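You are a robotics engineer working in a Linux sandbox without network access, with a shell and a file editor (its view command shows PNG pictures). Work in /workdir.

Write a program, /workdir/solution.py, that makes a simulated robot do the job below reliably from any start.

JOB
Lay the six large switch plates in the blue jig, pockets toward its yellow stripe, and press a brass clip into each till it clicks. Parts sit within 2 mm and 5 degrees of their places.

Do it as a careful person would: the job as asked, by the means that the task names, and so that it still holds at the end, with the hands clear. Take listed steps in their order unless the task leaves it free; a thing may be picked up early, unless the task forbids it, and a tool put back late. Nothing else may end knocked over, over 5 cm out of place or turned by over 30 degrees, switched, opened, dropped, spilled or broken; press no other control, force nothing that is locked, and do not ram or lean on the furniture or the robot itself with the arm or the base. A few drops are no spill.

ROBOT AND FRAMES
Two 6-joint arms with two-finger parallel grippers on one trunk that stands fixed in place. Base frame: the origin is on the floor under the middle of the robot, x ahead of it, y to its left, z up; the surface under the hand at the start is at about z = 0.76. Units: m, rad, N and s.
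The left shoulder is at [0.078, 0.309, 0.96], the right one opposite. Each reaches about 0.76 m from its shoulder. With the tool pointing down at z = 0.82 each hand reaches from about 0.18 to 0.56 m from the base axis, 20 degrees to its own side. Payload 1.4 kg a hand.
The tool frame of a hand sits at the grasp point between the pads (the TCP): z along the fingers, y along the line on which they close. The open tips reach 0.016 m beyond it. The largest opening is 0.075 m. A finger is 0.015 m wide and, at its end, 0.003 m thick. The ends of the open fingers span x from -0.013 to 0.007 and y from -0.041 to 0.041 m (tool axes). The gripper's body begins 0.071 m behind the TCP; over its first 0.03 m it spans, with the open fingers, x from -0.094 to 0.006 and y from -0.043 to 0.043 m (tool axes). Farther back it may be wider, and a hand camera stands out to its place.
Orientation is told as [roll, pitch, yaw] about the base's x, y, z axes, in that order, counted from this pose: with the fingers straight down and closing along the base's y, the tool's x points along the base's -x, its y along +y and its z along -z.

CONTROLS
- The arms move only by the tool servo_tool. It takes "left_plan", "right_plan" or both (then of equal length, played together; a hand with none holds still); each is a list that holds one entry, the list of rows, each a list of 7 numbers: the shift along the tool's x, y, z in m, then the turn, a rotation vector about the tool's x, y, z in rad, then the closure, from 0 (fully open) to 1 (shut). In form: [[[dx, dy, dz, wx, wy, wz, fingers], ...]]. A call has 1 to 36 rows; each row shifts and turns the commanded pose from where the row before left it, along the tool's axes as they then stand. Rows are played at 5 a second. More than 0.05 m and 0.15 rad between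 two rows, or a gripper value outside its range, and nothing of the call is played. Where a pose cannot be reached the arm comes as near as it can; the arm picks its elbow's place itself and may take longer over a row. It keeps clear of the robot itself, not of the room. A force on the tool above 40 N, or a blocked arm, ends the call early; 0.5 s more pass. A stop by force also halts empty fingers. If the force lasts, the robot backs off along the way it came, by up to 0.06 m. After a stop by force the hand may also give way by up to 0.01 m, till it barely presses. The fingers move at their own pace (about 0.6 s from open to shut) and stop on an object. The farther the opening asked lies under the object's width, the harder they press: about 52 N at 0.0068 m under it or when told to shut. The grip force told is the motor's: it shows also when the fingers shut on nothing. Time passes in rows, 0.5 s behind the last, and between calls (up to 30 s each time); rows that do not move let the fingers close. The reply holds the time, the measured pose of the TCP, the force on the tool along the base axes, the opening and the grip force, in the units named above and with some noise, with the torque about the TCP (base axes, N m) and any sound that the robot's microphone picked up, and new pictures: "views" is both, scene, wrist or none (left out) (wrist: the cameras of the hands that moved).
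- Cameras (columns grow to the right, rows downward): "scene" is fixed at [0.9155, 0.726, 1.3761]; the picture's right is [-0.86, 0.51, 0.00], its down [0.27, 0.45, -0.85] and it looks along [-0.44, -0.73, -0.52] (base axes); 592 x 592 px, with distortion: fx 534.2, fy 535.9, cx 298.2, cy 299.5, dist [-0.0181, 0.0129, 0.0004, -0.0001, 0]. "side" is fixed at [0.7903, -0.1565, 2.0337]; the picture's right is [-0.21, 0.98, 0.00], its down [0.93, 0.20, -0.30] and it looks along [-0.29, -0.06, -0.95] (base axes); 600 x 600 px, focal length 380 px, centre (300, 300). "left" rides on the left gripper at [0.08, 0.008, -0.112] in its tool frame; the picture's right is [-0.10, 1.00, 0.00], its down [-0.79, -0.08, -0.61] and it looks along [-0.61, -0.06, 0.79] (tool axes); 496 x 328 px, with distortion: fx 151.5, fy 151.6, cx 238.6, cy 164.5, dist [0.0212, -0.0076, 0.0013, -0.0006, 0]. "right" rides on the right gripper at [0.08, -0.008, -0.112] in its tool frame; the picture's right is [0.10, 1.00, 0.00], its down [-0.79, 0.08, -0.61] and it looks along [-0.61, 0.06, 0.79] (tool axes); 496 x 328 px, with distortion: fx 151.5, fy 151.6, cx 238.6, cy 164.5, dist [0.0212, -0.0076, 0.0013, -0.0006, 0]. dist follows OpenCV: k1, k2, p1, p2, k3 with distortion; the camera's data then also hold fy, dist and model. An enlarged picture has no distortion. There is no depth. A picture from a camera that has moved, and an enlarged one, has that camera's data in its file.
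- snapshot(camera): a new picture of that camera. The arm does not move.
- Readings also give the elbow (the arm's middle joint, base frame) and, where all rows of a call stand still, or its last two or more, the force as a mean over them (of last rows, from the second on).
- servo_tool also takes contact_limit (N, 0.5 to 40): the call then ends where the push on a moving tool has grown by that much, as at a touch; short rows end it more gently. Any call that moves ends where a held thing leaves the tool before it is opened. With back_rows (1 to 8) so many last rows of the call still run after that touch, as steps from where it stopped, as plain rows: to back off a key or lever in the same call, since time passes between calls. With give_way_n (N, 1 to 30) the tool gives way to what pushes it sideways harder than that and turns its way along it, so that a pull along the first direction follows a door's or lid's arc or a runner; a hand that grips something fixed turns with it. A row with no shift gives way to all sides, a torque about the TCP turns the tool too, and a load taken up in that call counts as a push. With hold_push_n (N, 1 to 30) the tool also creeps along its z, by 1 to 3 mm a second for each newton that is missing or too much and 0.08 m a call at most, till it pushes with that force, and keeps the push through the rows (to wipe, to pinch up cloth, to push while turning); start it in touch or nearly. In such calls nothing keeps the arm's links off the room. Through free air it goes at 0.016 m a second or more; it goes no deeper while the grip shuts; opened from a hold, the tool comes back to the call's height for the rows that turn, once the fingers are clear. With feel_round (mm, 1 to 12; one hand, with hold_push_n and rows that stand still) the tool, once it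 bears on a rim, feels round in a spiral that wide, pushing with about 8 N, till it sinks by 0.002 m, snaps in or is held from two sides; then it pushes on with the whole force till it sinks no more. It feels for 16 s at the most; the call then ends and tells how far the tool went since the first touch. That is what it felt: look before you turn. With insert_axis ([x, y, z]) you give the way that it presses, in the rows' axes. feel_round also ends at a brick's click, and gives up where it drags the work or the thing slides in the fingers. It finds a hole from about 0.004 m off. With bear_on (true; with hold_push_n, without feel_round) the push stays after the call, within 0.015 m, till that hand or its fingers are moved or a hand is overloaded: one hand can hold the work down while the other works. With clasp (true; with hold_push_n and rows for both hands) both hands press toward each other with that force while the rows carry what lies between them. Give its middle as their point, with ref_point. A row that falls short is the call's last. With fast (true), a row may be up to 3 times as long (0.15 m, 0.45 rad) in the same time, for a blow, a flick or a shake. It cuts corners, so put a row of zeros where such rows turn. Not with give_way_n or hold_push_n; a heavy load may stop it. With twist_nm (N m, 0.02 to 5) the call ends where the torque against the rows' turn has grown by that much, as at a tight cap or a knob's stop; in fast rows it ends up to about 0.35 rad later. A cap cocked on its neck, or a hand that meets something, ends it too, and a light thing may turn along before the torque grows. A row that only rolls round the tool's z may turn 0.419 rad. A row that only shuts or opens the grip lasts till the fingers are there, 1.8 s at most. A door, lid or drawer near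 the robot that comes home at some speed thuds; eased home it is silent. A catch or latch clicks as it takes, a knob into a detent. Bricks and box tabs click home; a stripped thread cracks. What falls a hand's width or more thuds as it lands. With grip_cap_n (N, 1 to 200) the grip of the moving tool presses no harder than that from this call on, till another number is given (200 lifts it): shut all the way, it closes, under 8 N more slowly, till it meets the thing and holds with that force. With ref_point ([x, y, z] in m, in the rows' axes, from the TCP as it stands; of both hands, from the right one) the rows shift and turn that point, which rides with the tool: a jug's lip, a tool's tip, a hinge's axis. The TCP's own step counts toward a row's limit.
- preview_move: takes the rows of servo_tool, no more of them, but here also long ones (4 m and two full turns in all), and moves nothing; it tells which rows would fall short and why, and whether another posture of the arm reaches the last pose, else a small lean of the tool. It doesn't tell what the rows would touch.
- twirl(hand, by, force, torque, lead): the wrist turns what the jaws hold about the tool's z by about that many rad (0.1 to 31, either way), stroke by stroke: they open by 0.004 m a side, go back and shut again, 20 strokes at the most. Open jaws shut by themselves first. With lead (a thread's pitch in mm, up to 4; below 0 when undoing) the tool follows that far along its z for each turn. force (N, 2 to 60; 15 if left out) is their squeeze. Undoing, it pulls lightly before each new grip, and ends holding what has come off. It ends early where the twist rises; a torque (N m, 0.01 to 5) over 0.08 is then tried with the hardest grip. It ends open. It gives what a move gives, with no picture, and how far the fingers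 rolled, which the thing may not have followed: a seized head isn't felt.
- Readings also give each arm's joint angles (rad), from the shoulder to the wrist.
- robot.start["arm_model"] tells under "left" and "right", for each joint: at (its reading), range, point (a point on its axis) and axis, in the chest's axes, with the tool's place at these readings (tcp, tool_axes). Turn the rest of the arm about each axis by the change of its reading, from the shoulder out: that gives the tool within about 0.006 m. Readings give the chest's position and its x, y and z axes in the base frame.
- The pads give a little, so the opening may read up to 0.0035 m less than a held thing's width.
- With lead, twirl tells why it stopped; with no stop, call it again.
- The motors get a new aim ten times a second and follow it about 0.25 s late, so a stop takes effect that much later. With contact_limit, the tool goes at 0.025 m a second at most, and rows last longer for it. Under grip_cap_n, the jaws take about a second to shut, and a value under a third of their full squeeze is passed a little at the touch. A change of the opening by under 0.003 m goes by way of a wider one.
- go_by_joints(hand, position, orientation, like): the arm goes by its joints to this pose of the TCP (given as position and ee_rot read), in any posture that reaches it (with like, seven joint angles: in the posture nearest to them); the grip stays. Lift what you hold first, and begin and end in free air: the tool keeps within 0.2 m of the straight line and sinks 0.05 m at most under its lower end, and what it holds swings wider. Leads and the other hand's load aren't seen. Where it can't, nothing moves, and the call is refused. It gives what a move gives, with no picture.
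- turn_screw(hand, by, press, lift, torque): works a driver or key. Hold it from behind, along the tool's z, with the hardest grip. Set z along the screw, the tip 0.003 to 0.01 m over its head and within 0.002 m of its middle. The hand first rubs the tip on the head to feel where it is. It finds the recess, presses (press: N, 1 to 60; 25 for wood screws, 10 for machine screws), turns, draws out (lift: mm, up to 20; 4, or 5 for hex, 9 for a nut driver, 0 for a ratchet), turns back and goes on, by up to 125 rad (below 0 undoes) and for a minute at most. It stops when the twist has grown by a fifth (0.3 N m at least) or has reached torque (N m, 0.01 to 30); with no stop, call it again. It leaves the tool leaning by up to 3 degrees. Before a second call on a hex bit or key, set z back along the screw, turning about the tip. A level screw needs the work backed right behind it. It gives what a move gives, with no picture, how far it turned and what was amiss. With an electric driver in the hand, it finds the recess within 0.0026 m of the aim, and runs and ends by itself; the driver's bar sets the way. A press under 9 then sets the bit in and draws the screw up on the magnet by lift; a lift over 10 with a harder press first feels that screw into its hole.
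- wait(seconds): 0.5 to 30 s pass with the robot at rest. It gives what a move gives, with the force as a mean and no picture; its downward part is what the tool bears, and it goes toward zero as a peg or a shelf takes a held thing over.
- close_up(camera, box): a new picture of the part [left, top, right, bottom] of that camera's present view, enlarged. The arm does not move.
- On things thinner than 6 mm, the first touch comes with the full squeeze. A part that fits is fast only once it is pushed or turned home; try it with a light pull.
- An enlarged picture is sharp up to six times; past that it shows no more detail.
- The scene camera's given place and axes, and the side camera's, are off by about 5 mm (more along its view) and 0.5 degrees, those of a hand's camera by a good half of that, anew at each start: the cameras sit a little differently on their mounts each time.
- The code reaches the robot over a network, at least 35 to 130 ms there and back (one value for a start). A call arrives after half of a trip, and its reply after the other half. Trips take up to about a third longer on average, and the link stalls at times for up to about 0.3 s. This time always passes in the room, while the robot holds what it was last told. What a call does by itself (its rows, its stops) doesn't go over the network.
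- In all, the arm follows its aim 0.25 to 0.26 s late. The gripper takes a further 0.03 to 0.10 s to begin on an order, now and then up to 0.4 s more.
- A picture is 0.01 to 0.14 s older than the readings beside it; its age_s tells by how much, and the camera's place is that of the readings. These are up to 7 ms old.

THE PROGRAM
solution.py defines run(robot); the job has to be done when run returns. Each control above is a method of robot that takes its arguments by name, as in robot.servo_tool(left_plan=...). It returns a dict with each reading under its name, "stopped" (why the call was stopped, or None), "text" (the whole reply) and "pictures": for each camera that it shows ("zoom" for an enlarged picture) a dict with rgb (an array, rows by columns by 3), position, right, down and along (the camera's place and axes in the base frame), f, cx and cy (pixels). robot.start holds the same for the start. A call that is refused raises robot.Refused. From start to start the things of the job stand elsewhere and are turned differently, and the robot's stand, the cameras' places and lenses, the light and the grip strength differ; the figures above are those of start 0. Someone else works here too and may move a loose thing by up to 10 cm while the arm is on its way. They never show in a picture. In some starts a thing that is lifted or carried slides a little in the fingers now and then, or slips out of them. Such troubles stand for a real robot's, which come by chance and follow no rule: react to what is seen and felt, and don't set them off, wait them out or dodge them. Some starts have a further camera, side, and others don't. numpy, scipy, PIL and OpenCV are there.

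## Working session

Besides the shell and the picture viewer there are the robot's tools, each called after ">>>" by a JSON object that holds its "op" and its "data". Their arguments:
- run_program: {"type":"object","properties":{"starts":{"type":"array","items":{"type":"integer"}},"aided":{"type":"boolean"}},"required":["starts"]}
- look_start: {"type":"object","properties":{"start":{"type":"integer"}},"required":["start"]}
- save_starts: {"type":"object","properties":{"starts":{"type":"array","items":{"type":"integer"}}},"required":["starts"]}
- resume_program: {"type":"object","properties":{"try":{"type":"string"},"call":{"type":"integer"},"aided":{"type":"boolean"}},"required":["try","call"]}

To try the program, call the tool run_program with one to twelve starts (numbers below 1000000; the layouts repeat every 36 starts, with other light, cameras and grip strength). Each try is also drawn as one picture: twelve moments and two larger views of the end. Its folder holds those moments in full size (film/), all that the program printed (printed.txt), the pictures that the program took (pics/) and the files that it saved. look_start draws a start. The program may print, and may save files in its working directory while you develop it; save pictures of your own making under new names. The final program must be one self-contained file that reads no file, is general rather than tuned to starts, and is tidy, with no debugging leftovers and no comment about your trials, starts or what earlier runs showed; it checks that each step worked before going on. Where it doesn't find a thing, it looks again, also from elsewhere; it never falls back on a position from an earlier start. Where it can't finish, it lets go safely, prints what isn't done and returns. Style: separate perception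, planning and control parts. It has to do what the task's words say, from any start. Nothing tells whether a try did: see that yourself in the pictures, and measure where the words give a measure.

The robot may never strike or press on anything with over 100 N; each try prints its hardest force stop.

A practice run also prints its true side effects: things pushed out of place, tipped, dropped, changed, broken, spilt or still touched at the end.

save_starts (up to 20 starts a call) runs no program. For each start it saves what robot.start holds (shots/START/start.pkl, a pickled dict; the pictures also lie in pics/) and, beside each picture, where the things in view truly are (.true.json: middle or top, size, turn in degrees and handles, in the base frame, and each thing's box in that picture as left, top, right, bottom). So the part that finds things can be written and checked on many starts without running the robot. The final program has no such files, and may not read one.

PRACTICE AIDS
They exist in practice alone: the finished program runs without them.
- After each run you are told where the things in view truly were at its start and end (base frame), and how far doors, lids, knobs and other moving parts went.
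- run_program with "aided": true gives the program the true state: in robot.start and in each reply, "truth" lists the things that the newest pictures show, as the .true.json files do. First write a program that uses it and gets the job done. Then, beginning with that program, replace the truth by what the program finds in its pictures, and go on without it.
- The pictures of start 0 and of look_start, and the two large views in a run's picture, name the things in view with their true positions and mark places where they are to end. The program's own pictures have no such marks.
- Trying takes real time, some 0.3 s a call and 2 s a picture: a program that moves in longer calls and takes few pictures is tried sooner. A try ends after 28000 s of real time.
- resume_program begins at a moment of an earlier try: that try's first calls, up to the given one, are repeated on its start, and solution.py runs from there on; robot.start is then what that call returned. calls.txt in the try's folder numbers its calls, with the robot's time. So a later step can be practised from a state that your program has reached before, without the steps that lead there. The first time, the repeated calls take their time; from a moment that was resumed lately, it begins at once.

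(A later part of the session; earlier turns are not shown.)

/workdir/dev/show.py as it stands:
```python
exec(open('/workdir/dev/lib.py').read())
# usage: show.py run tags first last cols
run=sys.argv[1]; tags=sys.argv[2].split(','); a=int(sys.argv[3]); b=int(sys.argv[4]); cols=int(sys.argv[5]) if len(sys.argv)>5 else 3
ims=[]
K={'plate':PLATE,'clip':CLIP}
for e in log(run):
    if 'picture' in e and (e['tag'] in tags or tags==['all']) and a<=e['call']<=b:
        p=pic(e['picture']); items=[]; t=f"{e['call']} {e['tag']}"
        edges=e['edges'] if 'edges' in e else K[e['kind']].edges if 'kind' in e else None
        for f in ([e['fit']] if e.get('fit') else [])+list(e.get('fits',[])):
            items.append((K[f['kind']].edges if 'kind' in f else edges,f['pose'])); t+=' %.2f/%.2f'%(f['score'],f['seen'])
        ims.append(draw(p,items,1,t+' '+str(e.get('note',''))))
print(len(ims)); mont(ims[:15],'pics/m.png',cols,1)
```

>>> {"op": "run_program", "data": {"starts": [32,33,34,38,66,71,75,61,58,53]}}

```text
start 32: the program ran to its end; ended at 1154 s after 471 calls; force stops 0; side effects: none; picture: runs/024_start32/film.png
truly, at the start (base frame, m): large switch plate middle [0.554, -0.089, 0.765], turned -63.0 degrees; large switch plate middle [0.429, -0.216, 0.765], turned 18.0 degrees; large switch plate middle [0.46, -0.089, 0.765], turned -96.0 degrees; large switch plate middle [0.519, 0.02, 0.765], turned 86.0 degrees; large switch plate middle [0.591, -0.237, 0.765], turned 66.0 degrees; large switch plate middle [0.581, -0.362, 0.765], turned 107.0 degrees; brass contact clip middle [0.568, 0.084, 0.766], turned -119.0 degrees; brass contact clip middle [0.567, 0.275, 0.766], turned -3.0 degrees; brass contact clip middle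 [0.608, 0.04, 0.766], turned 159.0 degrees; brass contact clip middle [0.465, 0.024, 0.766], turned -15.0 degrees; brass contact clip middle [0.58, 0.326, 0.766], turned -163.0 degrees; brass contact clip middle [0.467, 0.351, 0.766], turned 53.0 degrees; steel clip dish middle [0.53, 0.175, 0.765], turned 94.0 degrees; press lever middle [0.566, -0.621, 1.047], turned to -0.0 degrees (shut 0.0, open 95.0); microfibre cloth middle [0.307, -0.688, 0.763]; moulded switch plate middle [0.662, 0.095, 0.767], turned -90.0 degrees
truly, at the end (base frame, m): large switch plate middle [0.395, 0.121, 0.773], turned 0.0 degrees; large switch plate middle [0.395, 0.037, 0.773], turned 0.0 degrees; large switch plate middle [0.395, 0.205, 0.773], turned 0.0 degrees; large switch plate middle [0.395, 0.163, 0.773], turned 0.0 degrees; large switch plate middle [0.395, 0.079, 0.773], turned 0.0 degrees; large switch plate middle [0.395, -0.005, 0.773], turned 0.0 degrees; brass contact clip middle [0.404, 0.079, 0.779], turned 179.0 degrees; brass contact clip middle [0.405, 0.121, 0.779], turned 180.0 degrees; brass contact clip middle [0.404, 0.037, 0.779], turned 179.0 degrees; brass contact clip middle [0.404, -0.005, 0.779], turned 0.0 degrees; brass contact clip middle [0.405, 0.163, 0.779], turned 180.0 degrees; brass contact clip middle [0.404, 0.205, 0.779], turned 0.0 degrees; microfibre cloth middle [0.307, -0.688, 0.763]; press lever middle [0.566, -0.621, 1.047], turned to -0.0 degrees (shut 0.0, open 95.0); press ram middle [0.63, -0.664, 0.96], slid to -0.0 (shut 0.0, open 0.062)
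truly, parts that move: press lever turns from 0 (shut) to 95 (open) degrees: -0 at the start, -0 to -0 on the way, -0 at the end; press ram slides from 0 (shut) to 62 (open) mm: -0 at the start, -0 to -0 on the way, -0 at the end; probe arm turns from -48 (shut) to 0 (open) degrees: -48 at the start, -48 to -48 on the way, -48 at the end
All six plates are in the jig with their clips clicked in.
t 1154 calls 471 cpu 170

start 33: the program ran to its end; ended at 1535 s after 543 calls; force stops 0; side effects: none; picture: runs/024_start33/film.png
truly, at the start (base frame, m): large switch plate middle [0.517, -0.269, 0.765], turned 104.0 degrees; large switch plate middle [0.438, -0.268, 0.765], turned 28.0 degrees; large switch plate middle [0.555, -0.461, 0.765], turned 77.0 degrees; large switch plate middle [0.483, -0.126, 0.765], turned -63.0 degrees; large switch plate middle [0.493, -0.044, 0.765], turned 141.0 degrees; large switch plate middle [0.617, -0.348, 0.765], turned 115.0 degrees; brass contact clip middle [0.385, 0.297, 0.766], turned -146.0 degrees; brass contact clip middle [0.381, 0.248, 0.766], turned -72.0 degrees; brass contact clip middle [0.482, 0.34, 0.766], turned -165.0 degrees; brass contact clip middle [0.61, 0.061, 0.766], turned -38.0 degrees; brass contact clip middle [0.623, 0.258, 0.766], turned -111.0 degrees; brass contact clip middle [0.502, 0.266, 0.766], turned 83.0 degrees; steel clip dish middle [0.53, 0.075, 0.765], turned 94.0 degrees; moulded switch plate middle [0.649, 0.145, 0.762], turned -56.0 degrees; moulded switch plate middle [0.664, 0.081, 0.767], turned -148.0 degrees; moulded switch plate middle [0.666, 0.132, 0.767], turned -96.0 degrees
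truly, at the end (base frame, m): large switch plate middle [0.395, 0.063, 0.773], turned 0.0 degrees; large switch plate middle [0.395, -0.105, 0.773], turned 0.0 degrees; large switch plate middle [0.395, -0.063, 0.773], turned 0.0 degrees; large switch plate middle [0.395, 0.105, 0.773], turned 0.0 degrees; large switch plate middle [0.395, 0.021, 0.773], turned 0.0 degrees; large switch plate middle [0.395, -0.021, 0.773], turned 0.0 degrees; brass contact clip middle [0.404, 0.105, 0.779], turned -179.0 degrees; brass contact clip middle [0.405, 0.063, 0.779], turned -179.0 degrees; brass contact clip middle [0.404, 0.021, 0.779], turned -179.0 degrees; brass contact clip middle [0.404, -0.063, 0.779], turned 180.0 degrees; brass contact clip middle [0.405, -0.105, 0.779], turned 180.0 degrees; brass contact clip middle [0.405, -0.021, 0.779], turned -180.0 degrees; press lever middle [0.566, -0.721, 1.047], turned to -0.0 degrees (shut 0.0, open 95.0); microfibre cloth middle [0.307, -0.788, 0.763]
truly, parts that move: press lever turns from 0 (shut) to 95 (open) degrees: -0 at the start, -0 to -0 on the way, -0 at the end; press ram slides from 0 (shut) to 62 (open) mm: -0 at the start, -0 to -0 on the way, -0 at the end; probe arm turns from -48 (shut) to 0 (open) degrees: -48 at the start, -48 to -48 on the way, -48 at the end
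Setback: the plate is not under the hand.
Setback: the plate does not sit in its seat.
Setback: a plate is no longer where it was.
Setback: a plate is no longer where it was.
All six plates are in the jig with their clips clicked in.
t 1535 calls 543 cpu 438

start 34: the program ran to its end; ended at 1549 s after 605 calls; force stops 0; side effects: none; picture: runs/024_start34/film.png
truly, at the start (base frame, m): large switch plate middle [0.662, -0.351, 0.765], turned 24.0 degrees; large switch plate middle [0.489, -0.168, 0.765], turned 13.0 degrees; large switch plate middle [0.537, -0.436, 0.765], turned -170.0 degrees; large switch plate middle [0.523, -0.003, 0.765], turned 154.0 degrees; large switch plate middle [0.569, -0.23, 0.765], turned 78.0 degrees; large switch plate middle [0.506, -0.349, 0.765], turned 78.0 degrees; brass contact clip middle [0.638, 0.352, 0.766], turned -72.0 degrees; brass contact clip middle [0.448, 0.269, 0.766], turned 133.0 degrees; brass contact clip middle [0.582, 0.235, 0.766], turned -56.0 degrees; brass contact clip middle [0.527, 0.226, 0.766], turned 79.0 degrees; brass contact clip middle [0.588, 0.359, 0.766], turned -150.0 degrees; brass contact clip middle [0.566, 0.409, 0.766], turned 19.0 degrees; microfibre cloth middle [0.358, -0.738, 0.763]; press lever middle [0.616, -0.67, 1.047], turned to -0.0 degrees (shut 0.0, open 95.0)
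truly, at the end (base frame, m): large switch plate middle [0.445, 0.114, 0.773], turned 0.0 degrees; large switch plate middle [0.445, 0.029, 0.773], turned 0.0 degrees; large switch plate middle [0.445, -0.013, 0.773], turned 0.0 degrees; large switch plate middle [0.445, 0.155, 0.773], turned 0.0 degrees; large switch plate middle [0.445, 0.071, 0.773], turned 0.0 degrees; large switch plate middle [0.445, -0.055, 0.773], turned 0.0 degrees; brass contact clip middle [0.455, 0.029, 0.779], turned 0.0 degrees; brass contact clip middle [0.454, 0.155, 0.779], turned 180.0 degrees; brass contact clip middle [0.455, -0.055, 0.779], turned 0.0 degrees; brass contact clip middle [0.455, 0.114, 0.779], turned 0.0 degrees; brass contact clip middle [0.455, -0.013, 0.779], turned 180.0 degrees; brass contact clip middle [0.455, 0.071, 0.779], turned 0.0 degrees; microfibre cloth middle [0.358, -0.738, 0.763]; press lever middle [0.616, -0.67, 1.047], turned to -0.0 degrees (shut 0.0, open 95.0)
truly, parts that move: press lever turns from 0 (shut) to 95 (open) degrees: -0 at the start, -0 to -0 on the way, -0 at the end; press ram slides from 0 (shut) to 62 (open) mm: -0 at the start, -0 to -0 on the way, -0 at the end; probe arm turns from -48 (shut) to 0 (open) degrees: -48 at the start, -48 to -48 on the way, -48 at the end
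Setback: the plate is not under the hand.
Setback: a plate is no longer where it was.
All six plates are in the jig with their clips clicked in.
t 1548 calls 605 cpu 295

start 38: the program ran to its end; ended at 2808 s after 1133 calls; force stops 1, the hardest at 40 N; side effects: none; picture: runs/024_start38/film.png
truly, at the start (base frame, m): large switch plate middle [0.554, -0.145, 0.765], turned -128.0 degrees; large switch plate middle [0.481, -0.341, 0.765], turned 20.0 degrees; large switch plate middle [0.576, -0.392, 0.765], turned -147.0 degrees; large switch plate middle [0.634, -0.205, 0.765], turned -123.0 degrees; large switch plate middle [0.524, -0.479, 0.765], turned -125.0 degrees; large switch plate middle [0.531, -0.236, 0.765], turned 52.0 degrees; brass contact clip middle [0.51, -0.08, 0.766], turned -23.0 degrees; brass contact clip middle [0.553, 0.333, 0.766], turned -25.0 degrees; brass contact clip middle [0.54, 0.17, 0.766], turned 167.0 degrees; brass contact clip middle [0.504, -0.026, 0.766], turned 87.0 degrees; brass contact clip middle [0.664, 0.167, 0.766], turned -122.0 degrees; brass contact clip middle [0.714, 0.104, 0.766], turned -10.0 degrees; contact clip middle [0.56, -0.058, 0.765], turned 129.0 degrees; contact clip middle [0.566, -0.046, 0.765], turned 108.0 degrees; contact clip middle [0.577, -0.06, 0.765], turned 106.0 degrees; contact clip middle [0.563, -0.03, 0.765], turned -134.0 degrees
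truly, at the end (base frame, m): large switch plate middle [0.445, 0.005, 0.773], turned 0.0 degrees; large switch plate middle [0.445, -0.205, 0.773], turned 0.0 degrees; large switch plate middle [0.445, -0.037, 0.773], turned 0.0 degrees; large switch plate middle [0.445, -0.079, 0.773], turned -1.0 degrees; large switch plate middle [0.445, -0.163, 0.773], turned 0.0 degrees; large switch plate middle [0.445, -0.121, 0.773], turned 0.0 degrees; brass contact clip middle [0.455, -0.163, 0.779], turned 0.0 degrees; brass contact clip middle [0.433, 0.315, 0.766], turned 4.0 degrees; brass contact clip middle [0.364, 0.241, 0.766], turned 0.0 degrees; brass contact clip middle [0.454, -0.121, 0.779], turned -180.0 degrees; brass contact clip middle [0.431, 0.153, 0.766], turned 159.0 degrees; brass contact clip middle [0.34, 0.317, 0.766], turned 5.0 degrees; contact clip middle [0.572, -0.014, 0.765], turned -161.0 degrees; contact clip middle [0.592, -0.008, 0.765], turned 171.0 degrees; contact clip middle [0.563, -0.03, 0.765], turned -134.0 degrees; steel clip dish middle [0.58, -0.025, 0.765], turned 94.0 degrees
truly, parts that move: press lever turns from 0 (shut) to 95 (open) degrees: -0 at the start, -0 to -0 on the way, -0 at the end; press ram slides from 0 (shut) to 62 (open) mm: -0 at the start, -0 to -0 on the way, -0 at the end
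Setback: the plate is not under the hand.
Setback: a plate is no longer where it was.
Setback: a clip is no longer where it was.
Setback: a clip is no longer where it was.
Setback: a clip is no longer where it was.
Setback: a clip is no longer where it was.
Setback: a clip is no longer where it was.
Setback: a clip is no longer where it was.
Setback: a clip is no longer where it was.
Setback: a clip is no longer where it was.
Setback: a clip is no longer where it was.
Setback: a clip is no longer where it was.
Setback: a clip is no longer where it was.
Setback: something is in the way under the clip.
Setback: something is in the way under the clip.
Setback: something is in the way under the clip.
Setback: something is in the way under the clip.
Setback: something is in the way under the clip.
Setback: something is in the way under the clip.
Setback: something is in the way under the clip.
Setback: something is in the way under the clip.
Setback: the clip is not under the hand.
Setback: something is in the way under the clip.
Setback: something is in the way under the clip.
Setback: something is in the way under the clip.
Setback: something is in the way under the clip.
Setback: something is in the way under the clip.
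Setback: something is in the way under the clip.
Setback: something is in the way under the clip.
Setback: something is in the way under the clip.
 arm.rise(0.08)
    ~~~~~~~~^^^^^^
  File "solution.py", line 1578, in rise
    self.travel(plan_lift(self.model, self.pose, lack), rest=0)
    ~~~~~~~~~~~^^^^^^^^^^^^^^^^^^^^^^^^^^^^^^^^^^^^^^^^^^^^^^^^
  File "solution.py", line 1572, in travel
    self.follow([self.model.motors(pose) for pose in way], rest)
    ~~~~~~~~~~~^^^^^^^^^^^^^^^^^^^^^^^^^^^^^^^^^^^^^^^^^^^^^^^^^
  File "solution.py", line 1559, in follow
    self.play_rows(aims, rest)
    ~~~~~~~~~~~~~~^^^^^^^^^^^^
  File "solution.py", line 1546, in play_rows
    reply = self.call(self.robot.servo_tool, **{self.name + "_plan": [rows[first:first + self.MOST_ROWS]]})
  File "solution.py", line 1510, in call
    return control(**arguments)
  File "solution.py", line 2279, in g
    if STATE['t'] > LIMIT: raise KeyError('debug time limit')
                           ^^^^^^^^^^^^^^^^^^^^^^^^^^^^^^^^^^
KeyError: 'debug time limit'

t 2808 calls 1133 cpu 781

start 66: the program ran to its end; ended at 1111 s after 454 calls; force stops 0; side effects: none; picture: runs/024_start66/film.png
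truly, at the start (base frame, m): large switch plate middle [0.54, -0.364, 0.765], turned 28.0 degrees; large switch plate middle [0.441, -0.26, 0.765], turned 10.0 degrees; large switch plate middle [0.489, -0.487, 0.765], turned -80.0 degrees; large switch plate middle [0.561, -0.144, 0.765], turned -134.0 degrees; large switch plate middle [0.685, -0.393, 0.765], turned 35.0 degrees; large switch plate middle [0.462, -0.123, 0.765], turned 70.0 degrees; brass contact clip middle [0.278, 0.179, 0.766], turned 58.0 degrees; brass contact clip middle [0.261, 0.046, 0.766], turned -152.0 degrees; brass contact clip middle [0.622, 0.317, 0.766], turned -11.0 degrees; brass contact clip middle [0.525, 0.127, 0.766], turned -75.0 degrees; brass contact clip middle [0.564, 0.212, 0.766], turned -177.0 degrees; brass contact clip middle [0.522, 0.231, 0.766], turned 127.0 degrees; contact clip middle [0.51, -0.008, 0.765], turned 129.0 degrees; contact clip middle [0.527, -0.01, 0.765], turned 106.0 degrees; contact clip middle [0.516, 0.004, 0.765], turned 108.0 degrees; contact clip middle [0.536, -0.002, 0.765], turned 109.0 degrees
truly, at the end (base frame, m): large switch plate middle [0.395, 0.013, 0.773], turned 0.0 degrees; large switch plate middle [0.395, -0.071, 0.773], turned 0.0 degrees; large switch plate middle [0.395, -0.113, 0.773], turned 0.0 degrees; large switch plate middle [0.395, 0.055, 0.773], turned 0.0 degrees; large switch plate middle [0.395, -0.029, 0.773], turned 0.0 degrees; large switch plate middle [0.395, -0.155, 0.773], turned 0.0 degrees; brass contact clip middle [0.405, -0.113, 0.779], turned 0.0 degrees; brass contact clip middle [0.404, -0.155, 0.779], turned -180.0 degrees; brass contact clip middle [0.405, -0.071, 0.779], turned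 0.0 degrees; brass contact clip middle [0.405, -0.029, 0.779], turned 0.0 degrees; brass contact clip middle [0.404, 0.013, 0.779], turned 0.0 degrees; brass contact clip middle [0.404, 0.055, 0.779], turned 180.0 degrees; press lever middle [0.566, -0.771, 1.047], turned to -0.0 degrees (shut 0.0, open 95.0); microfibre cloth middle [0.307, -0.838, 0.763]
truly, parts that move: press lever turns from 0 (shut) to 95 (open) degrees: -0 at the start, -0 to -0 on the way, -0 at the end
Setback: the plate is not under the hand.
Setback: a plate is no longer where it was.
All six plates are in the jig with their clips clicked in.
t 1110 calls 454 cpu 217

start 71: the program ran to its end; ended at 1144 s after 454 calls; force stops 0; side effects: none; picture: runs/024_start71/film.png
truly, at the start (base frame, m): large switch plate middle [0.475, -0.142, 0.765], turned -8.0 degrees; large switch plate middle [0.432, -0.333, 0.765], turned 0.0 degrees; large switch plate middle [0.526, -0.368, 0.765], turned 176.0 degrees; large switch plate middle [0.717, -0.418, 0.765], turned 148.0 degrees; large switch plate middle [0.543, -0.294, 0.765], turned 45.0 degrees; large switch plate middle [0.514, -0.221, 0.765], turned 170.0 degrees; brass contact clip middle [0.28, 0.115, 0.766], turned -154.0 degrees; brass contact clip middle [0.552, -0.123, 0.766], turned 55.0 degrees; brass contact clip middle [0.48, 0.143, 0.766], turned -26.0 degrees; brass contact clip middle [0.528, 0.25, 0.766], turned -136.0 degrees; brass contact clip middle [0.57, 0.142, 0.766], turned -84.0 degrees; brass contact clip middle [0.503, 0.195, 0.766], turned -54.0 degrees; contact clip middle [0.51, -0.008, 0.765], turned 129.0 degrees; contact clip middle [0.527, -0.01, 0.765], turned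 106.0 degrees; contact clip middle [0.516, 0.004, 0.765], turned 108.0 degrees; contact clip middle [0.536, -0.002, 0.765], turned 109.0 degrees
truly, at the end (base frame, m): large switch plate middle [0.395, -0.029, 0.773], turned 0.0 degrees; large switch plate middle [0.395, -0.155, 0.773], turned 0.0 degrees; large switch plate middle [0.395, -0.113, 0.773], turned 0.0 degrees; large switch plate middle [0.395, 0.013, 0.773], turned 0.0 degrees; large switch plate middle [0.395, 0.055, 0.773], turned 0.0 degrees; large switch plate middle [0.395, -0.071, 0.773], turned 0.0 degrees; brass contact clip middle [0.405, -0.113, 0.779], turned -180.0 degrees; brass contact clip middle [0.405, -0.155, 0.779], turned 0.0 degrees; brass contact clip middle [0.404, 0.013, 0.779], turned 0.0 degrees; brass contact clip middle [0.405, -0.029, 0.779], turned 180.0 degrees; brass contact clip middle [0.405, -0.071, 0.779], turned 179.0 degrees; brass contact clip middle [0.405, 0.055, 0.779], turned 0.0 degrees; press lever middle [0.566, -0.771, 1.047], turned to -0.0 degrees (shut 0.0, open 95.0); microfibre cloth middle [0.307, -0.838, 0.763]
truly, parts that move: press lever turns from 0 (shut) to 95 (open) degrees: -0 at the start, -0 to -0 on the way, -0 at the end
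All six plates are in the jig with their clips clicked in.
t 1144 calls 454 cpu 171

start 75: the program ran to its end; ended at 1219 s after 501 calls; force stops 0; side effects: none; picture: runs/024_start75/film.png
truly, at the start (base frame, m): large switch plate middle [0.501, -0.161, 0.765], turned 43.0 degrees; large switch plate middle [0.431, -0.241, 0.765], turned 17.0 degrees; large switch plate middle [0.688, -0.34, 0.765], turned -51.0 degrees; large switch plate middle [0.542, -0.04, 0.765], turned 62.0 degrees; large switch plate middle [0.519, -0.248, 0.765], turned 27.0 degrees; large switch plate middle [0.599, -0.325, 0.765], turned -170.0 degrees; brass contact clip middle [0.293, 0.181, 0.766], turned 159.0 degrees; brass contact clip middle [0.523, 0.198, 0.766], turned -30.0 degrees; brass contact clip middle [0.596, 0.173, 0.766], turned 43.0 degrees; brass contact clip middle [0.472, -0.093, 0.766], turned 135.0 degrees; brass contact clip middle [0.447, 0.168, 0.766], turned 70.0 degrees; brass contact clip middle [0.518, 0.26, 0.766], turned -3.0 degrees; contact clip middle [0.51, 0.042, 0.765], turned 129.0 degrees; contact clip middle [0.527, 0.04, 0.765], turned 106.0 degrees; contact clip middle [0.516, 0.054, 0.765], turned 108.0 degrees; contact clip middle [0.513, 0.07, 0.765], turned -134.0 degrees
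truly, at the end (base frame, m): large switch plate middle [0.395, -0.063, 0.773], turned 0.0 degrees; large switch plate middle [0.395, -0.105, 0.773], turned 0.0 degrees; large switch plate middle [0.395, -0.021, 0.773], turned 0.0 degrees; large switch plate middle [0.395, 0.063, 0.773], turned 0.0 degrees; large switch plate middle [0.395, 0.021, 0.773], turned 0.0 degrees; large switch plate middle [0.395, 0.105, 0.773], turned 0.0 degrees; brass contact clip middle [0.404, 0.063, 0.779], turned 179.0 degrees; brass contact clip middle [0.404, -0.021, 0.779], turned -1.0 degrees; brass contact clip middle [0.405, -0.063, 0.779], turned -1.0 degrees; brass contact clip middle [0.404, -0.105, 0.779], turned 0.0 degrees; brass contact clip middle [0.404, 0.105, 0.779], turned 0.0 degrees; brass contact clip middle [0.405, 0.021, 0.779], turned -1.0 degrees; press lever middle [0.566, -0.721, 1.047], turned to -0.0 degrees (shut 0.0, open 95.0); microfibre cloth middle [0.307, -0.788, 0.763]
truly, parts that move: press lever turns from 0 (shut) to 95 (open) degrees: -0 at the start, -0 to -0 on the way, -0 at the end; press ram slides from 0 (shut) to 62 (open) mm: -0 at the start, -0 to -0 on the way, -0 at the end; probe arm turns from -48 (shut) to 0 (open) degrees: -48 at the start, -48 to -48 on the way, -48 at the end
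Setback: the plate does not go into its seat.
Setback: a plate is no longer where it was.
All six plates are in the jig with their clips clicked in.
t 1219 calls 501 cpu 234

start 61: the program ran to its end; ended at 1110 s after 468 calls; force stops 0; side effects: none; picture: runs/024_start61/film.png
truly, at the start (base frame, m): large switch plate middle [0.455, -0.238, 0.765], turned -139.0 degrees; large switch plate middle [0.43, -0.322, 0.765], turned 26.0 degrees; large switch plate middle [0.466, -0.519, 0.765], turned 147.0 degrees; large switch plate middle [0.55, -0.233, 0.765], turned 18.0 degrees; large switch plate middle [0.512, -0.39, 0.765], turned 17.0 degrees; large switch plate middle [0.626, -0.467, 0.765], turned 6.0 degrees; brass contact clip middle [0.503, -0.107, 0.766], turned 67.0 degrees; brass contact clip middle [0.389, 0.202, 0.766], turned -75.0 degrees; brass contact clip middle [0.456, 0.075, 0.766], turned -169.0 degrees; brass contact clip middle [0.585, -0.161, 0.766], turned 147.0 degrees; brass contact clip middle [0.539, -0.145, 0.766], turned 152.0 degrees; brass contact clip middle [0.521, 0.258, 0.766], turned -83.0 degrees; contact clip middle [0.513, 0.02, 0.765], turned -134.0 degrees; contact clip middle [0.51, -0.008, 0.765], turned 129.0 degrees; contact clip middle [0.516, 0.004, 0.765], turned 108.0 degrees; contact clip middle [0.522, 0.036, 0.765], turned -161.0 degrees
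truly, at the end (base frame, m): large switch plate middle [0.395, -0.071, 0.773], turned 0.0 degrees; large switch plate middle [0.395, -0.113, 0.773], turned 0.0 degrees; large switch plate middle [0.395, -0.155, 0.773], turned 0.0 degrees; large switch plate middle [0.395, 0.055, 0.773], turned 0.0 degrees; large switch plate middle [0.395, 0.013, 0.773], turned 0.0 degrees; large switch plate middle [0.395, -0.029, 0.773], turned 0.0 degrees; brass contact clip middle [0.404, -0.071, 0.779], turned -1.0 degrees; brass contact clip middle [0.405, 0.055, 0.779], turned 0.0 degrees; brass contact clip middle [0.405, -0.029, 0.779], turned 180.0 degrees; brass contact clip middle [0.405, -0.155, 0.779], turned 180.0 degrees; brass contact clip middle [0.405, -0.113, 0.779], turned 180.0 degrees; brass contact clip middle [0.404, 0.013, 0.779], turned 180.0 degrees; press lever middle [0.566, -0.771, 1.047], turned to -0.0 degrees (shut 0.0, open 95.0); microfibre cloth middle [0.307, -0.838, 0.763]
truly, parts that move: press lever turns from 0 (shut) to 95 (open) degrees: -0 at the start, -0 to -0 on the way, -0 at the end
Setback: the right arm stopped: out of reach.
Setback: the right arm stopped: out of reach.
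All six plates are in the jig with their clips clicked in.
t 1110 calls 468 cpu 191

start 58: the program ran to its end; ended at 1125 s after 452 calls; force stops 0; side effects: none; picture: runs/024_start58/film.png
truly, at the start (base frame, m): large switch plate middle [0.446, -0.318, 0.765], turned -13.0 degrees; large switch plate middle [0.433, -0.372, 0.765], turned 11.0 degrees; large switch plate middle [0.522, -0.374, 0.765], turned -95.0 degrees; large switch plate middle [0.541, -0.293, 0.765], turned 58.0 degrees; large switch plate middle [0.663, -0.471, 0.765], turned -83.0 degrees; large switch plate middle [0.525, -0.208, 0.765], turned 93.0 degrees; brass contact clip middle [0.321, -0.225, 0.766], turned -95.0 degrees; brass contact clip middle [0.462, 0.155, 0.766], turned 125.0 degrees; brass contact clip middle [0.555, 0.168, 0.766], turned -121.0 degrees; brass contact clip middle [0.548, -0.144, 0.766], turned 92.0 degrees; brass contact clip middle [0.542, 0.246, 0.766], turned -93.0 degrees; brass contact clip middle [0.482, 0.09, 0.766], turned -153.0 degrees; assembled switch plate middle [0.625, -0.358, 0.762], turned 84.0 degrees; assembled switch plate middle [0.63, -0.32, 0.762], turned 85.0 degrees
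truly, at the end (base frame, m): large switch plate middle [0.395, -0.162, 0.773], turned 0.0 degrees; large switch plate middle [0.395, -0.205, 0.773], turned 0.0 degrees; large switch plate middle [0.395, -0.121, 0.773], turned 0.0 degrees; large switch plate middle [0.395, -0.079, 0.773], turned 0.0 degrees; large switch plate middle [0.395, 0.005, 0.773], turned 0.0 degrees; large switch plate middle [0.395, -0.037, 0.773], turned 0.0 degrees; brass contact clip middle [0.404, -0.205, 0.779], turned 180.0 degrees; brass contact clip middle [0.405, -0.037, 0.779], turned -180.0 degrees; brass contact clip middle [0.404, -0.121, 0.779], turned -179.0 degrees; brass contact clip middle [0.404, -0.162, 0.779], turned 180.0 degrees; brass contact clip middle [0.404, 0.005, 0.779], turned -179.0 degrees; brass contact clip middle [0.405, -0.079, 0.779], turned -180.0 degrees
Setback: the right arm stopped: stopped in row 14 (right hand): the held thing left the tool; the commanded pose is now the measured one.
Setback: a plate is no longer where it was.
All six plates are in the jig with their clips clicked in.
t 1125 calls 452 cpu 243

start 53: the program ran to its end; ended at 1022 s after 436 calls; force stops 0; side effects: none; picture: runs/024_start53/film.png
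truly, at the start (base frame, m): large switch plate middle [0.496, -0.064, 0.765], turned 56.0 degrees; large switch plate middle [0.433, -0.22, 0.765], turned 9.0 degrees; large switch plate middle [0.576, -0.055, 0.765], turned 162.0 degrees; large switch plate middle [0.551, -0.308, 0.765], turned 178.0 degrees; large switch plate middle [0.474, -0.135, 0.765], turned -16.0 degrees; large switch plate middle [0.587, -0.379, 0.765], turned -42.0 degrees; brass contact clip middle [0.467, -0.004, 0.766], turned 132.0 degrees; brass contact clip middle [0.324, 0.232, 0.766], turned 16.0 degrees; brass contact clip middle [0.474, 0.244, 0.766], turned -57.0 degrees; brass contact clip middle [0.608, 0.323, 0.766], turned -79.0 degrees; brass contact clip middle [0.528, 0.256, 0.766], turned 5.0 degrees; brass contact clip middle [0.46, 0.359, 0.766], turned -10.0 degrees; contact clip middle [0.51, 0.092, 0.765], turned 129.0 degrees; contact clip middle [0.513, 0.12, 0.765], turned -134.0 degrees; contact clip middle [0.515, 0.104, 0.765], turned 108.0 degrees; contact clip middle [0.522, 0.136, 0.765], turned -161.0 degrees
truly, at the end (base frame, m): large switch plate middle [0.395, 0.071, 0.773], turned 0.0 degrees; large switch plate middle [0.395, -0.055, 0.773], turned 0.0 degrees; large switch plate middle [0.395, 0.155, 0.773], turned 0.0 degrees; large switch plate middle [0.395, 0.029, 0.773], turned 0.0 degrees; large switch plate middle [0.395, -0.013, 0.773], turned 0.0 degrees; large switch plate middle [0.395, 0.113, 0.773], turned 0.0 degrees; brass contact clip middle [0.405, -0.055, 0.779], turned 0.0 degrees; brass contact clip middle [0.404, 0.071, 0.779], turned 0.0 degrees; brass contact clip middle [0.404, 0.113, 0.779], turned 0.0 degrees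; brass contact clip middle [0.405, -0.013, 0.779], turned -180.0 degrees; brass contact clip middle [0.404, 0.029, 0.779], turned -180.0 degrees; brass contact clip middle [0.404, 0.155, 0.779], turned 0.0 degrees; microfibre cloth middle [0.308, -0.738, 0.763]; press lever middle [0.566, -0.671, 1.047], turned to -0.0 degrees (shut 0.0, open 95.0)
truly, parts that move: press lever turns from 0 (shut) to 95 (open) degrees: -0 at the start, -0 to -0 on the way, -0 at the end; press ram slides from 0 (shut) to 62 (open) mm: -0 at the start, -0 to -0 on the way, -0 at the end; probe arm turns from -48 (shut) to 0 (open) degrees: -48 at the start, -48 to -48 on the way, -48 at the end
All six plates are in the jig with their clips clicked in.
t 1022 calls 436 cpu 170
```

```bash
cd /workdir; python3 dev/trace.py 024_start38 | cut -c1-230 | head -75
```

```text
a a 61 touch tip [-0.5 -64.0 1.1] model [-0.1 -63.5 -0.4] F 5.7 1.00
62 cal [[33.9, 45.0, 1.8, 0.4], [4.0, 0.9, 2.4, 0.6, 1.1, 1.5, 1.4, 2.2, 0.6, 1.6, 1.7]]

130 t303 plate r q0 t0 a0 g8.0 [0.468 -0.343 0.759]>0 hov 1.00[0.6 -0.6 0.4] a fl-1.1 a grip[-0.7 -0.1 0.5] o-1.0 h0.97 a a h0.85 IN[-0.6 -0.3 1.3] CHK0 insp0.93[-0.4 -0.0 0.3][12 -4 -4] ol0.3/8 
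151 t351 plate r q0 t0 a0 g8.0 [0.509 -0.482 0.759]>1 hov 1.00[-2.7 1.3 -0.7] a fl-0.5 a a grip[-2.6 0.0 0.0] o-1.1 h0.97 j0.98[-1.1 -1.3 -1.8] a a h0.97 IN[-0.3 -0.3 1.2] CHK1 insp1.00[0.2 0.6 0.2][8 -0 -0] ol0.6/8 
173 t404 plate r q0 t0 a0 g8.0 [0.520 -0.238 0.759]>2 hov 0.99[0.1 -1.2 -0.4] a a fl-0.6 a a grip[0.6 -0.3 0.1] o-0.9 h1.00[-1.1 -0.0 -0.0][1 7 -12] a a h0.88 j0.91[-0.2 0.3 -1.6] IN[-1.0 -0.5 2.1] CHK2 insp0.91[-0.1 -0.2 0.1][9 -
196 t455 plate r q1 t15 a0 g8.0 [0.543 -0.148 0.759]>5 hov 0.07[6.7 0.2 -3.9] 
  199 SETBACK the plate is not under the hand 
202 t471 plate r q1 t15 a0 g8.0 [0.561 -0.395 0.759]>4 hov 0.95[-2.1 -0.7 -1.9] a fl-0.2 a a grip[-1.9 0.9 0.1] o-0.9 h0.93[0.0 1.0 -0.1][14 -6 7] j1.00[0.3 -1.8 -1.2] a a h0.79 IN[0.1 0.1 0.8] CHK4 insp0.87[0.3 0.0 0.4][8 -0 -10]
  228 SETBACK a plate is no longer where it was 
232 t568 plate r q2 t24 a0 g8.0 [0.608 -0.151 0.758]>[0.54 -0.20] hov 1.00[-1.6 -0.9 -3.0] a a a fl0.6 a a grip[-0.3 -0.8 -0.9] o-0.9 
254 t617 plate r q1 t9 a0 g8.0 [0.542 -0.195 0.759]>5 hov 0.97[-1.4 -1.1 -0.7] a a fl-1.8 a a a a a a grip[-0.6 -0.9 -0.7] o-0.8 h1.00[-0.1 -2.4 -0.1][13 -3 6] a a h0.83 IN[-0.2 -0.3 0.7] CHK5 insp0.85[0.3 -0.2 0.6][10 -2 -7] ol0.
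281 t688 plate r q2 t33 a0 g8.0 [0.621 -0.209 0.759]>[0.54 -0.18] hov 0.95[0.8 1.4 -2.2] a fl-1.7 a grip[-0.5 1.2 -1.8] o-1.3 
300 t730 plate r q1 t0 a0 g8.0 [0.546 -0.178 0.759]>3 hov 0.96[-2.0 -1.7 -1.3] a fl-0.4 a a a a a a grip[-1.9 -0.7 0.8] o-0.8 h1.00 a a a a h0.84 j0.85[1.2 -1.7 -0.1] IN[0.4 0.2 0.3] CHK3 insp0.86[-0.1 -0.0 0.3][7 -7 -14] ol0.5/8 
400 t931 clip r q2 t12 a0 g8.0 [0.502 -0.082 0.758]>1 hov 0.98[-0.1 -1.7 -1.5] a a fl1.1 a grip[-0.8 -2.3 -0.1] o-1.3 h1.00[-1.8 -0.2 -0.0][0 -6 -1] a a a a h0.64 j0.79[-0.1 -0.4 -0.8] IN[-0.6 0.5 0.1] <418 heard: snap> p10:1Nclic
  431 SETBACK a clip is no longer where it was 
  447 SETBACK a clip is no longer where it was 
462 t1068 clip r q3 t15 a0 g8.0 [0.497 -0.027 0.760]>2 hov 0.76[1.6 -1.1 -2.8] a a fl0.7 a a a a a grip[-0.3 -0.1 -0.7] o-1.4 h0.93[0.1 1.3 -0.0][-10 1 -1] j0.96[1.1 -1.9 -0.1] a a a a h0.79 j0.87[1.4 -2.1 -0.4] IN[0.3 -0.1 0.6] p
  500 SETBACK a clip is no longer where it was 
  516 SETBACK a clip is no longer where it was 
  532 SETBACK a clip is no longer where it was 
  548 SETBACK a clip is no longer where it was 
  564 SETBACK a clip is no longer where it was 
  580 SETBACK a clip is no longer where it was 
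  596 SETBACK a clip is no longer where it was 
  612 SETBACK a clip is no longer where it was 
  628 SETBACK a clip is no longer where it was 
679 t1587 clip l q3 t0 a0 g8.0 [0.531 0.177 0.781]>[0.54 0.18] hov 0.92[0.0 2.0 -4.3] a grip[-0.8 -1.2 0.9] o-0.8 
  688 SETBACK something is in the way under the clip 
707 t1662 clip l q2 t6 a0 g8.0 [0.537 0.340 0.783]>[0.54 0.32] hov 1.00[-2.6 -1.3 -3.4] a a a grip[4.1 -0.8 0.3] o-1.0 
  718 SETBACK something is in the way under the clip 
737 t1745 clip l q3 t36 a0 g8.0 [0.654 0.175 0.778]>[0.52 0.12] hov 0.90[-0.4 -1.7 -0.0] a grip[-1.3 0.0 -0.7] o-1.0 
  746 SETBACK something is in the way under the clip 
767 t1839 clip l q0 t48 a0 g8.0 [0.709 0.112 0.779]>[0.51 0.12] hov 0.89[-2.3 -3.0 -1.7] a a grip[1.2 -2.0 1.1] o-1.1 
  777 SETBACK something is in the way under the clip 
789 t1908 clip l q0 t0 a0 g8.0 [0.475 0.303 0.779]>[0.48 0.30] hov 0.95[-4.3 -2.1 -0.2] a grip[1.1 -0.2 1.3] o-1.1 
  798 SETBACK something is in the way under the clip 
817 t1984 clip l q0 t0 a0 g8.0 [0.354 0.319 0.778]>[0.36 0.32] hov 1.00[3.5 -0.8 -2.1] a grip[3.4 -0.7 2.9] o-0.9 
  826 SETBACK something is in the way under the clip 
845 t2052 clip l q0 t0 a0 g8.0 [0.490 0.217 0.780]>[0.50 0.22] hov 0.95[-3.6 -2.1 -0.3] a grip[1.3 -0.3 2.7] o-1.0 
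  854 SETBACK something is in the way under the clip 
873 t2128 clip l q2 t0 a0 g8.0 [0.451 0.139 0.780]>[0.46 0.14] hov 1.00[-1.7 -0.0 -1.2] a grip[0.9 0.0 2.2] o-1.0 
  882 SETBACK something is in the way under the clip 
901 t2204 clip l q1 t42 a0 g8.0 [0.361 0.232 0.767]>[0.39 0.20] hov 0.43[4.1 3.2 -5.7] 
  904 SETBACK the clip is not under the hand 
907 t2221 clip l q0 t0 a0 g8.0 [0.299 0.319 0.777]>[0.30 0.32] hov 1.00[3.1 1.1 -2.3] a a grip[0.1 0.9 1.7] o-1.0 
  917 SETBACK something is in the way under the clip 
936 t2294 clip l q0 t0 a0 g8.0 [0.377 0.163 0.778]>[0.38 0.16] hov 1.00[1.4 -0.3 0.1] a grip[0.4 -1.2 3.1] o-1.1 
  945 SETBACK something is in the way under the clip 
964 t2361 clip l q0 t0 a0 g8.0 [0.341 0.083 0.777]>[0.34 0.08] hov 1.00[-0.2 -3.3 1.1] a grip[1.3 -1.6 1.5] o-0.9 
  973 SETBACK something is in the way under the clip 
992 t2435 clip l q0 t0 a0 g8.0 [0.303 0.144 0.775]>[0.30 0.14] hov 1.00[0.6 -1.6 1.1] a grip[3.1 -1.4 2.8] o-1.3 
  1001 SETBACK something is in the way under the clip <1004 stopped in row 6 (left hand): the force on the tool passed its limit at 40 N (the readings are from after the > 
1019 t2506 clip l q2 t0 a0 g8.0 [0.256 0.102 0.777]>[0.26 0.10] hov 0.95[-1.6 -1.5 0.2] a grip[1.8 -2.6 3.7] o-1.0 
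  1028 SETBACK something is in the way under the clip 
1047 t2578 clip l q0 t0 a0 g8.0 [0.264 0.204 0.777]>[0.26 0.20] hov 1.00[2.8 0.9 -2.8] a grip[3.4 -1.5 2.5] o-1.1 
  1056 SETBACK something is in the way under the clip 
1075 t2650 clip l q2 t0 a0 g8.0 [0.296 0.259 0.776]>[0.30 0.26] hov 1.00[-2.7 -0.8 -1.4] a grip[2.8 -1.2 2.7] o-1.0 
  1084 SETBACK something is in the way under the clip 
1103 t2725 clip l q2 t0 a0 g8.0 [0.319 0.221 0.776]>[0.30 0.22] hov 1.00[-0.7 2.8 -0.8] a a grip[1.2 -0.3 2.0] o-0.9 
  1113 SETBACK something is in the way under the clip 
1132 t2797 clip l q2 t0 a0 g8.0 [0.329 0.323 0.777]>[0.32 0.32] 
```

```bash
cd /workdir; python3 dev/show.py 024_start38 findjig,jig,touch 0 34 4
```

```text
11
```

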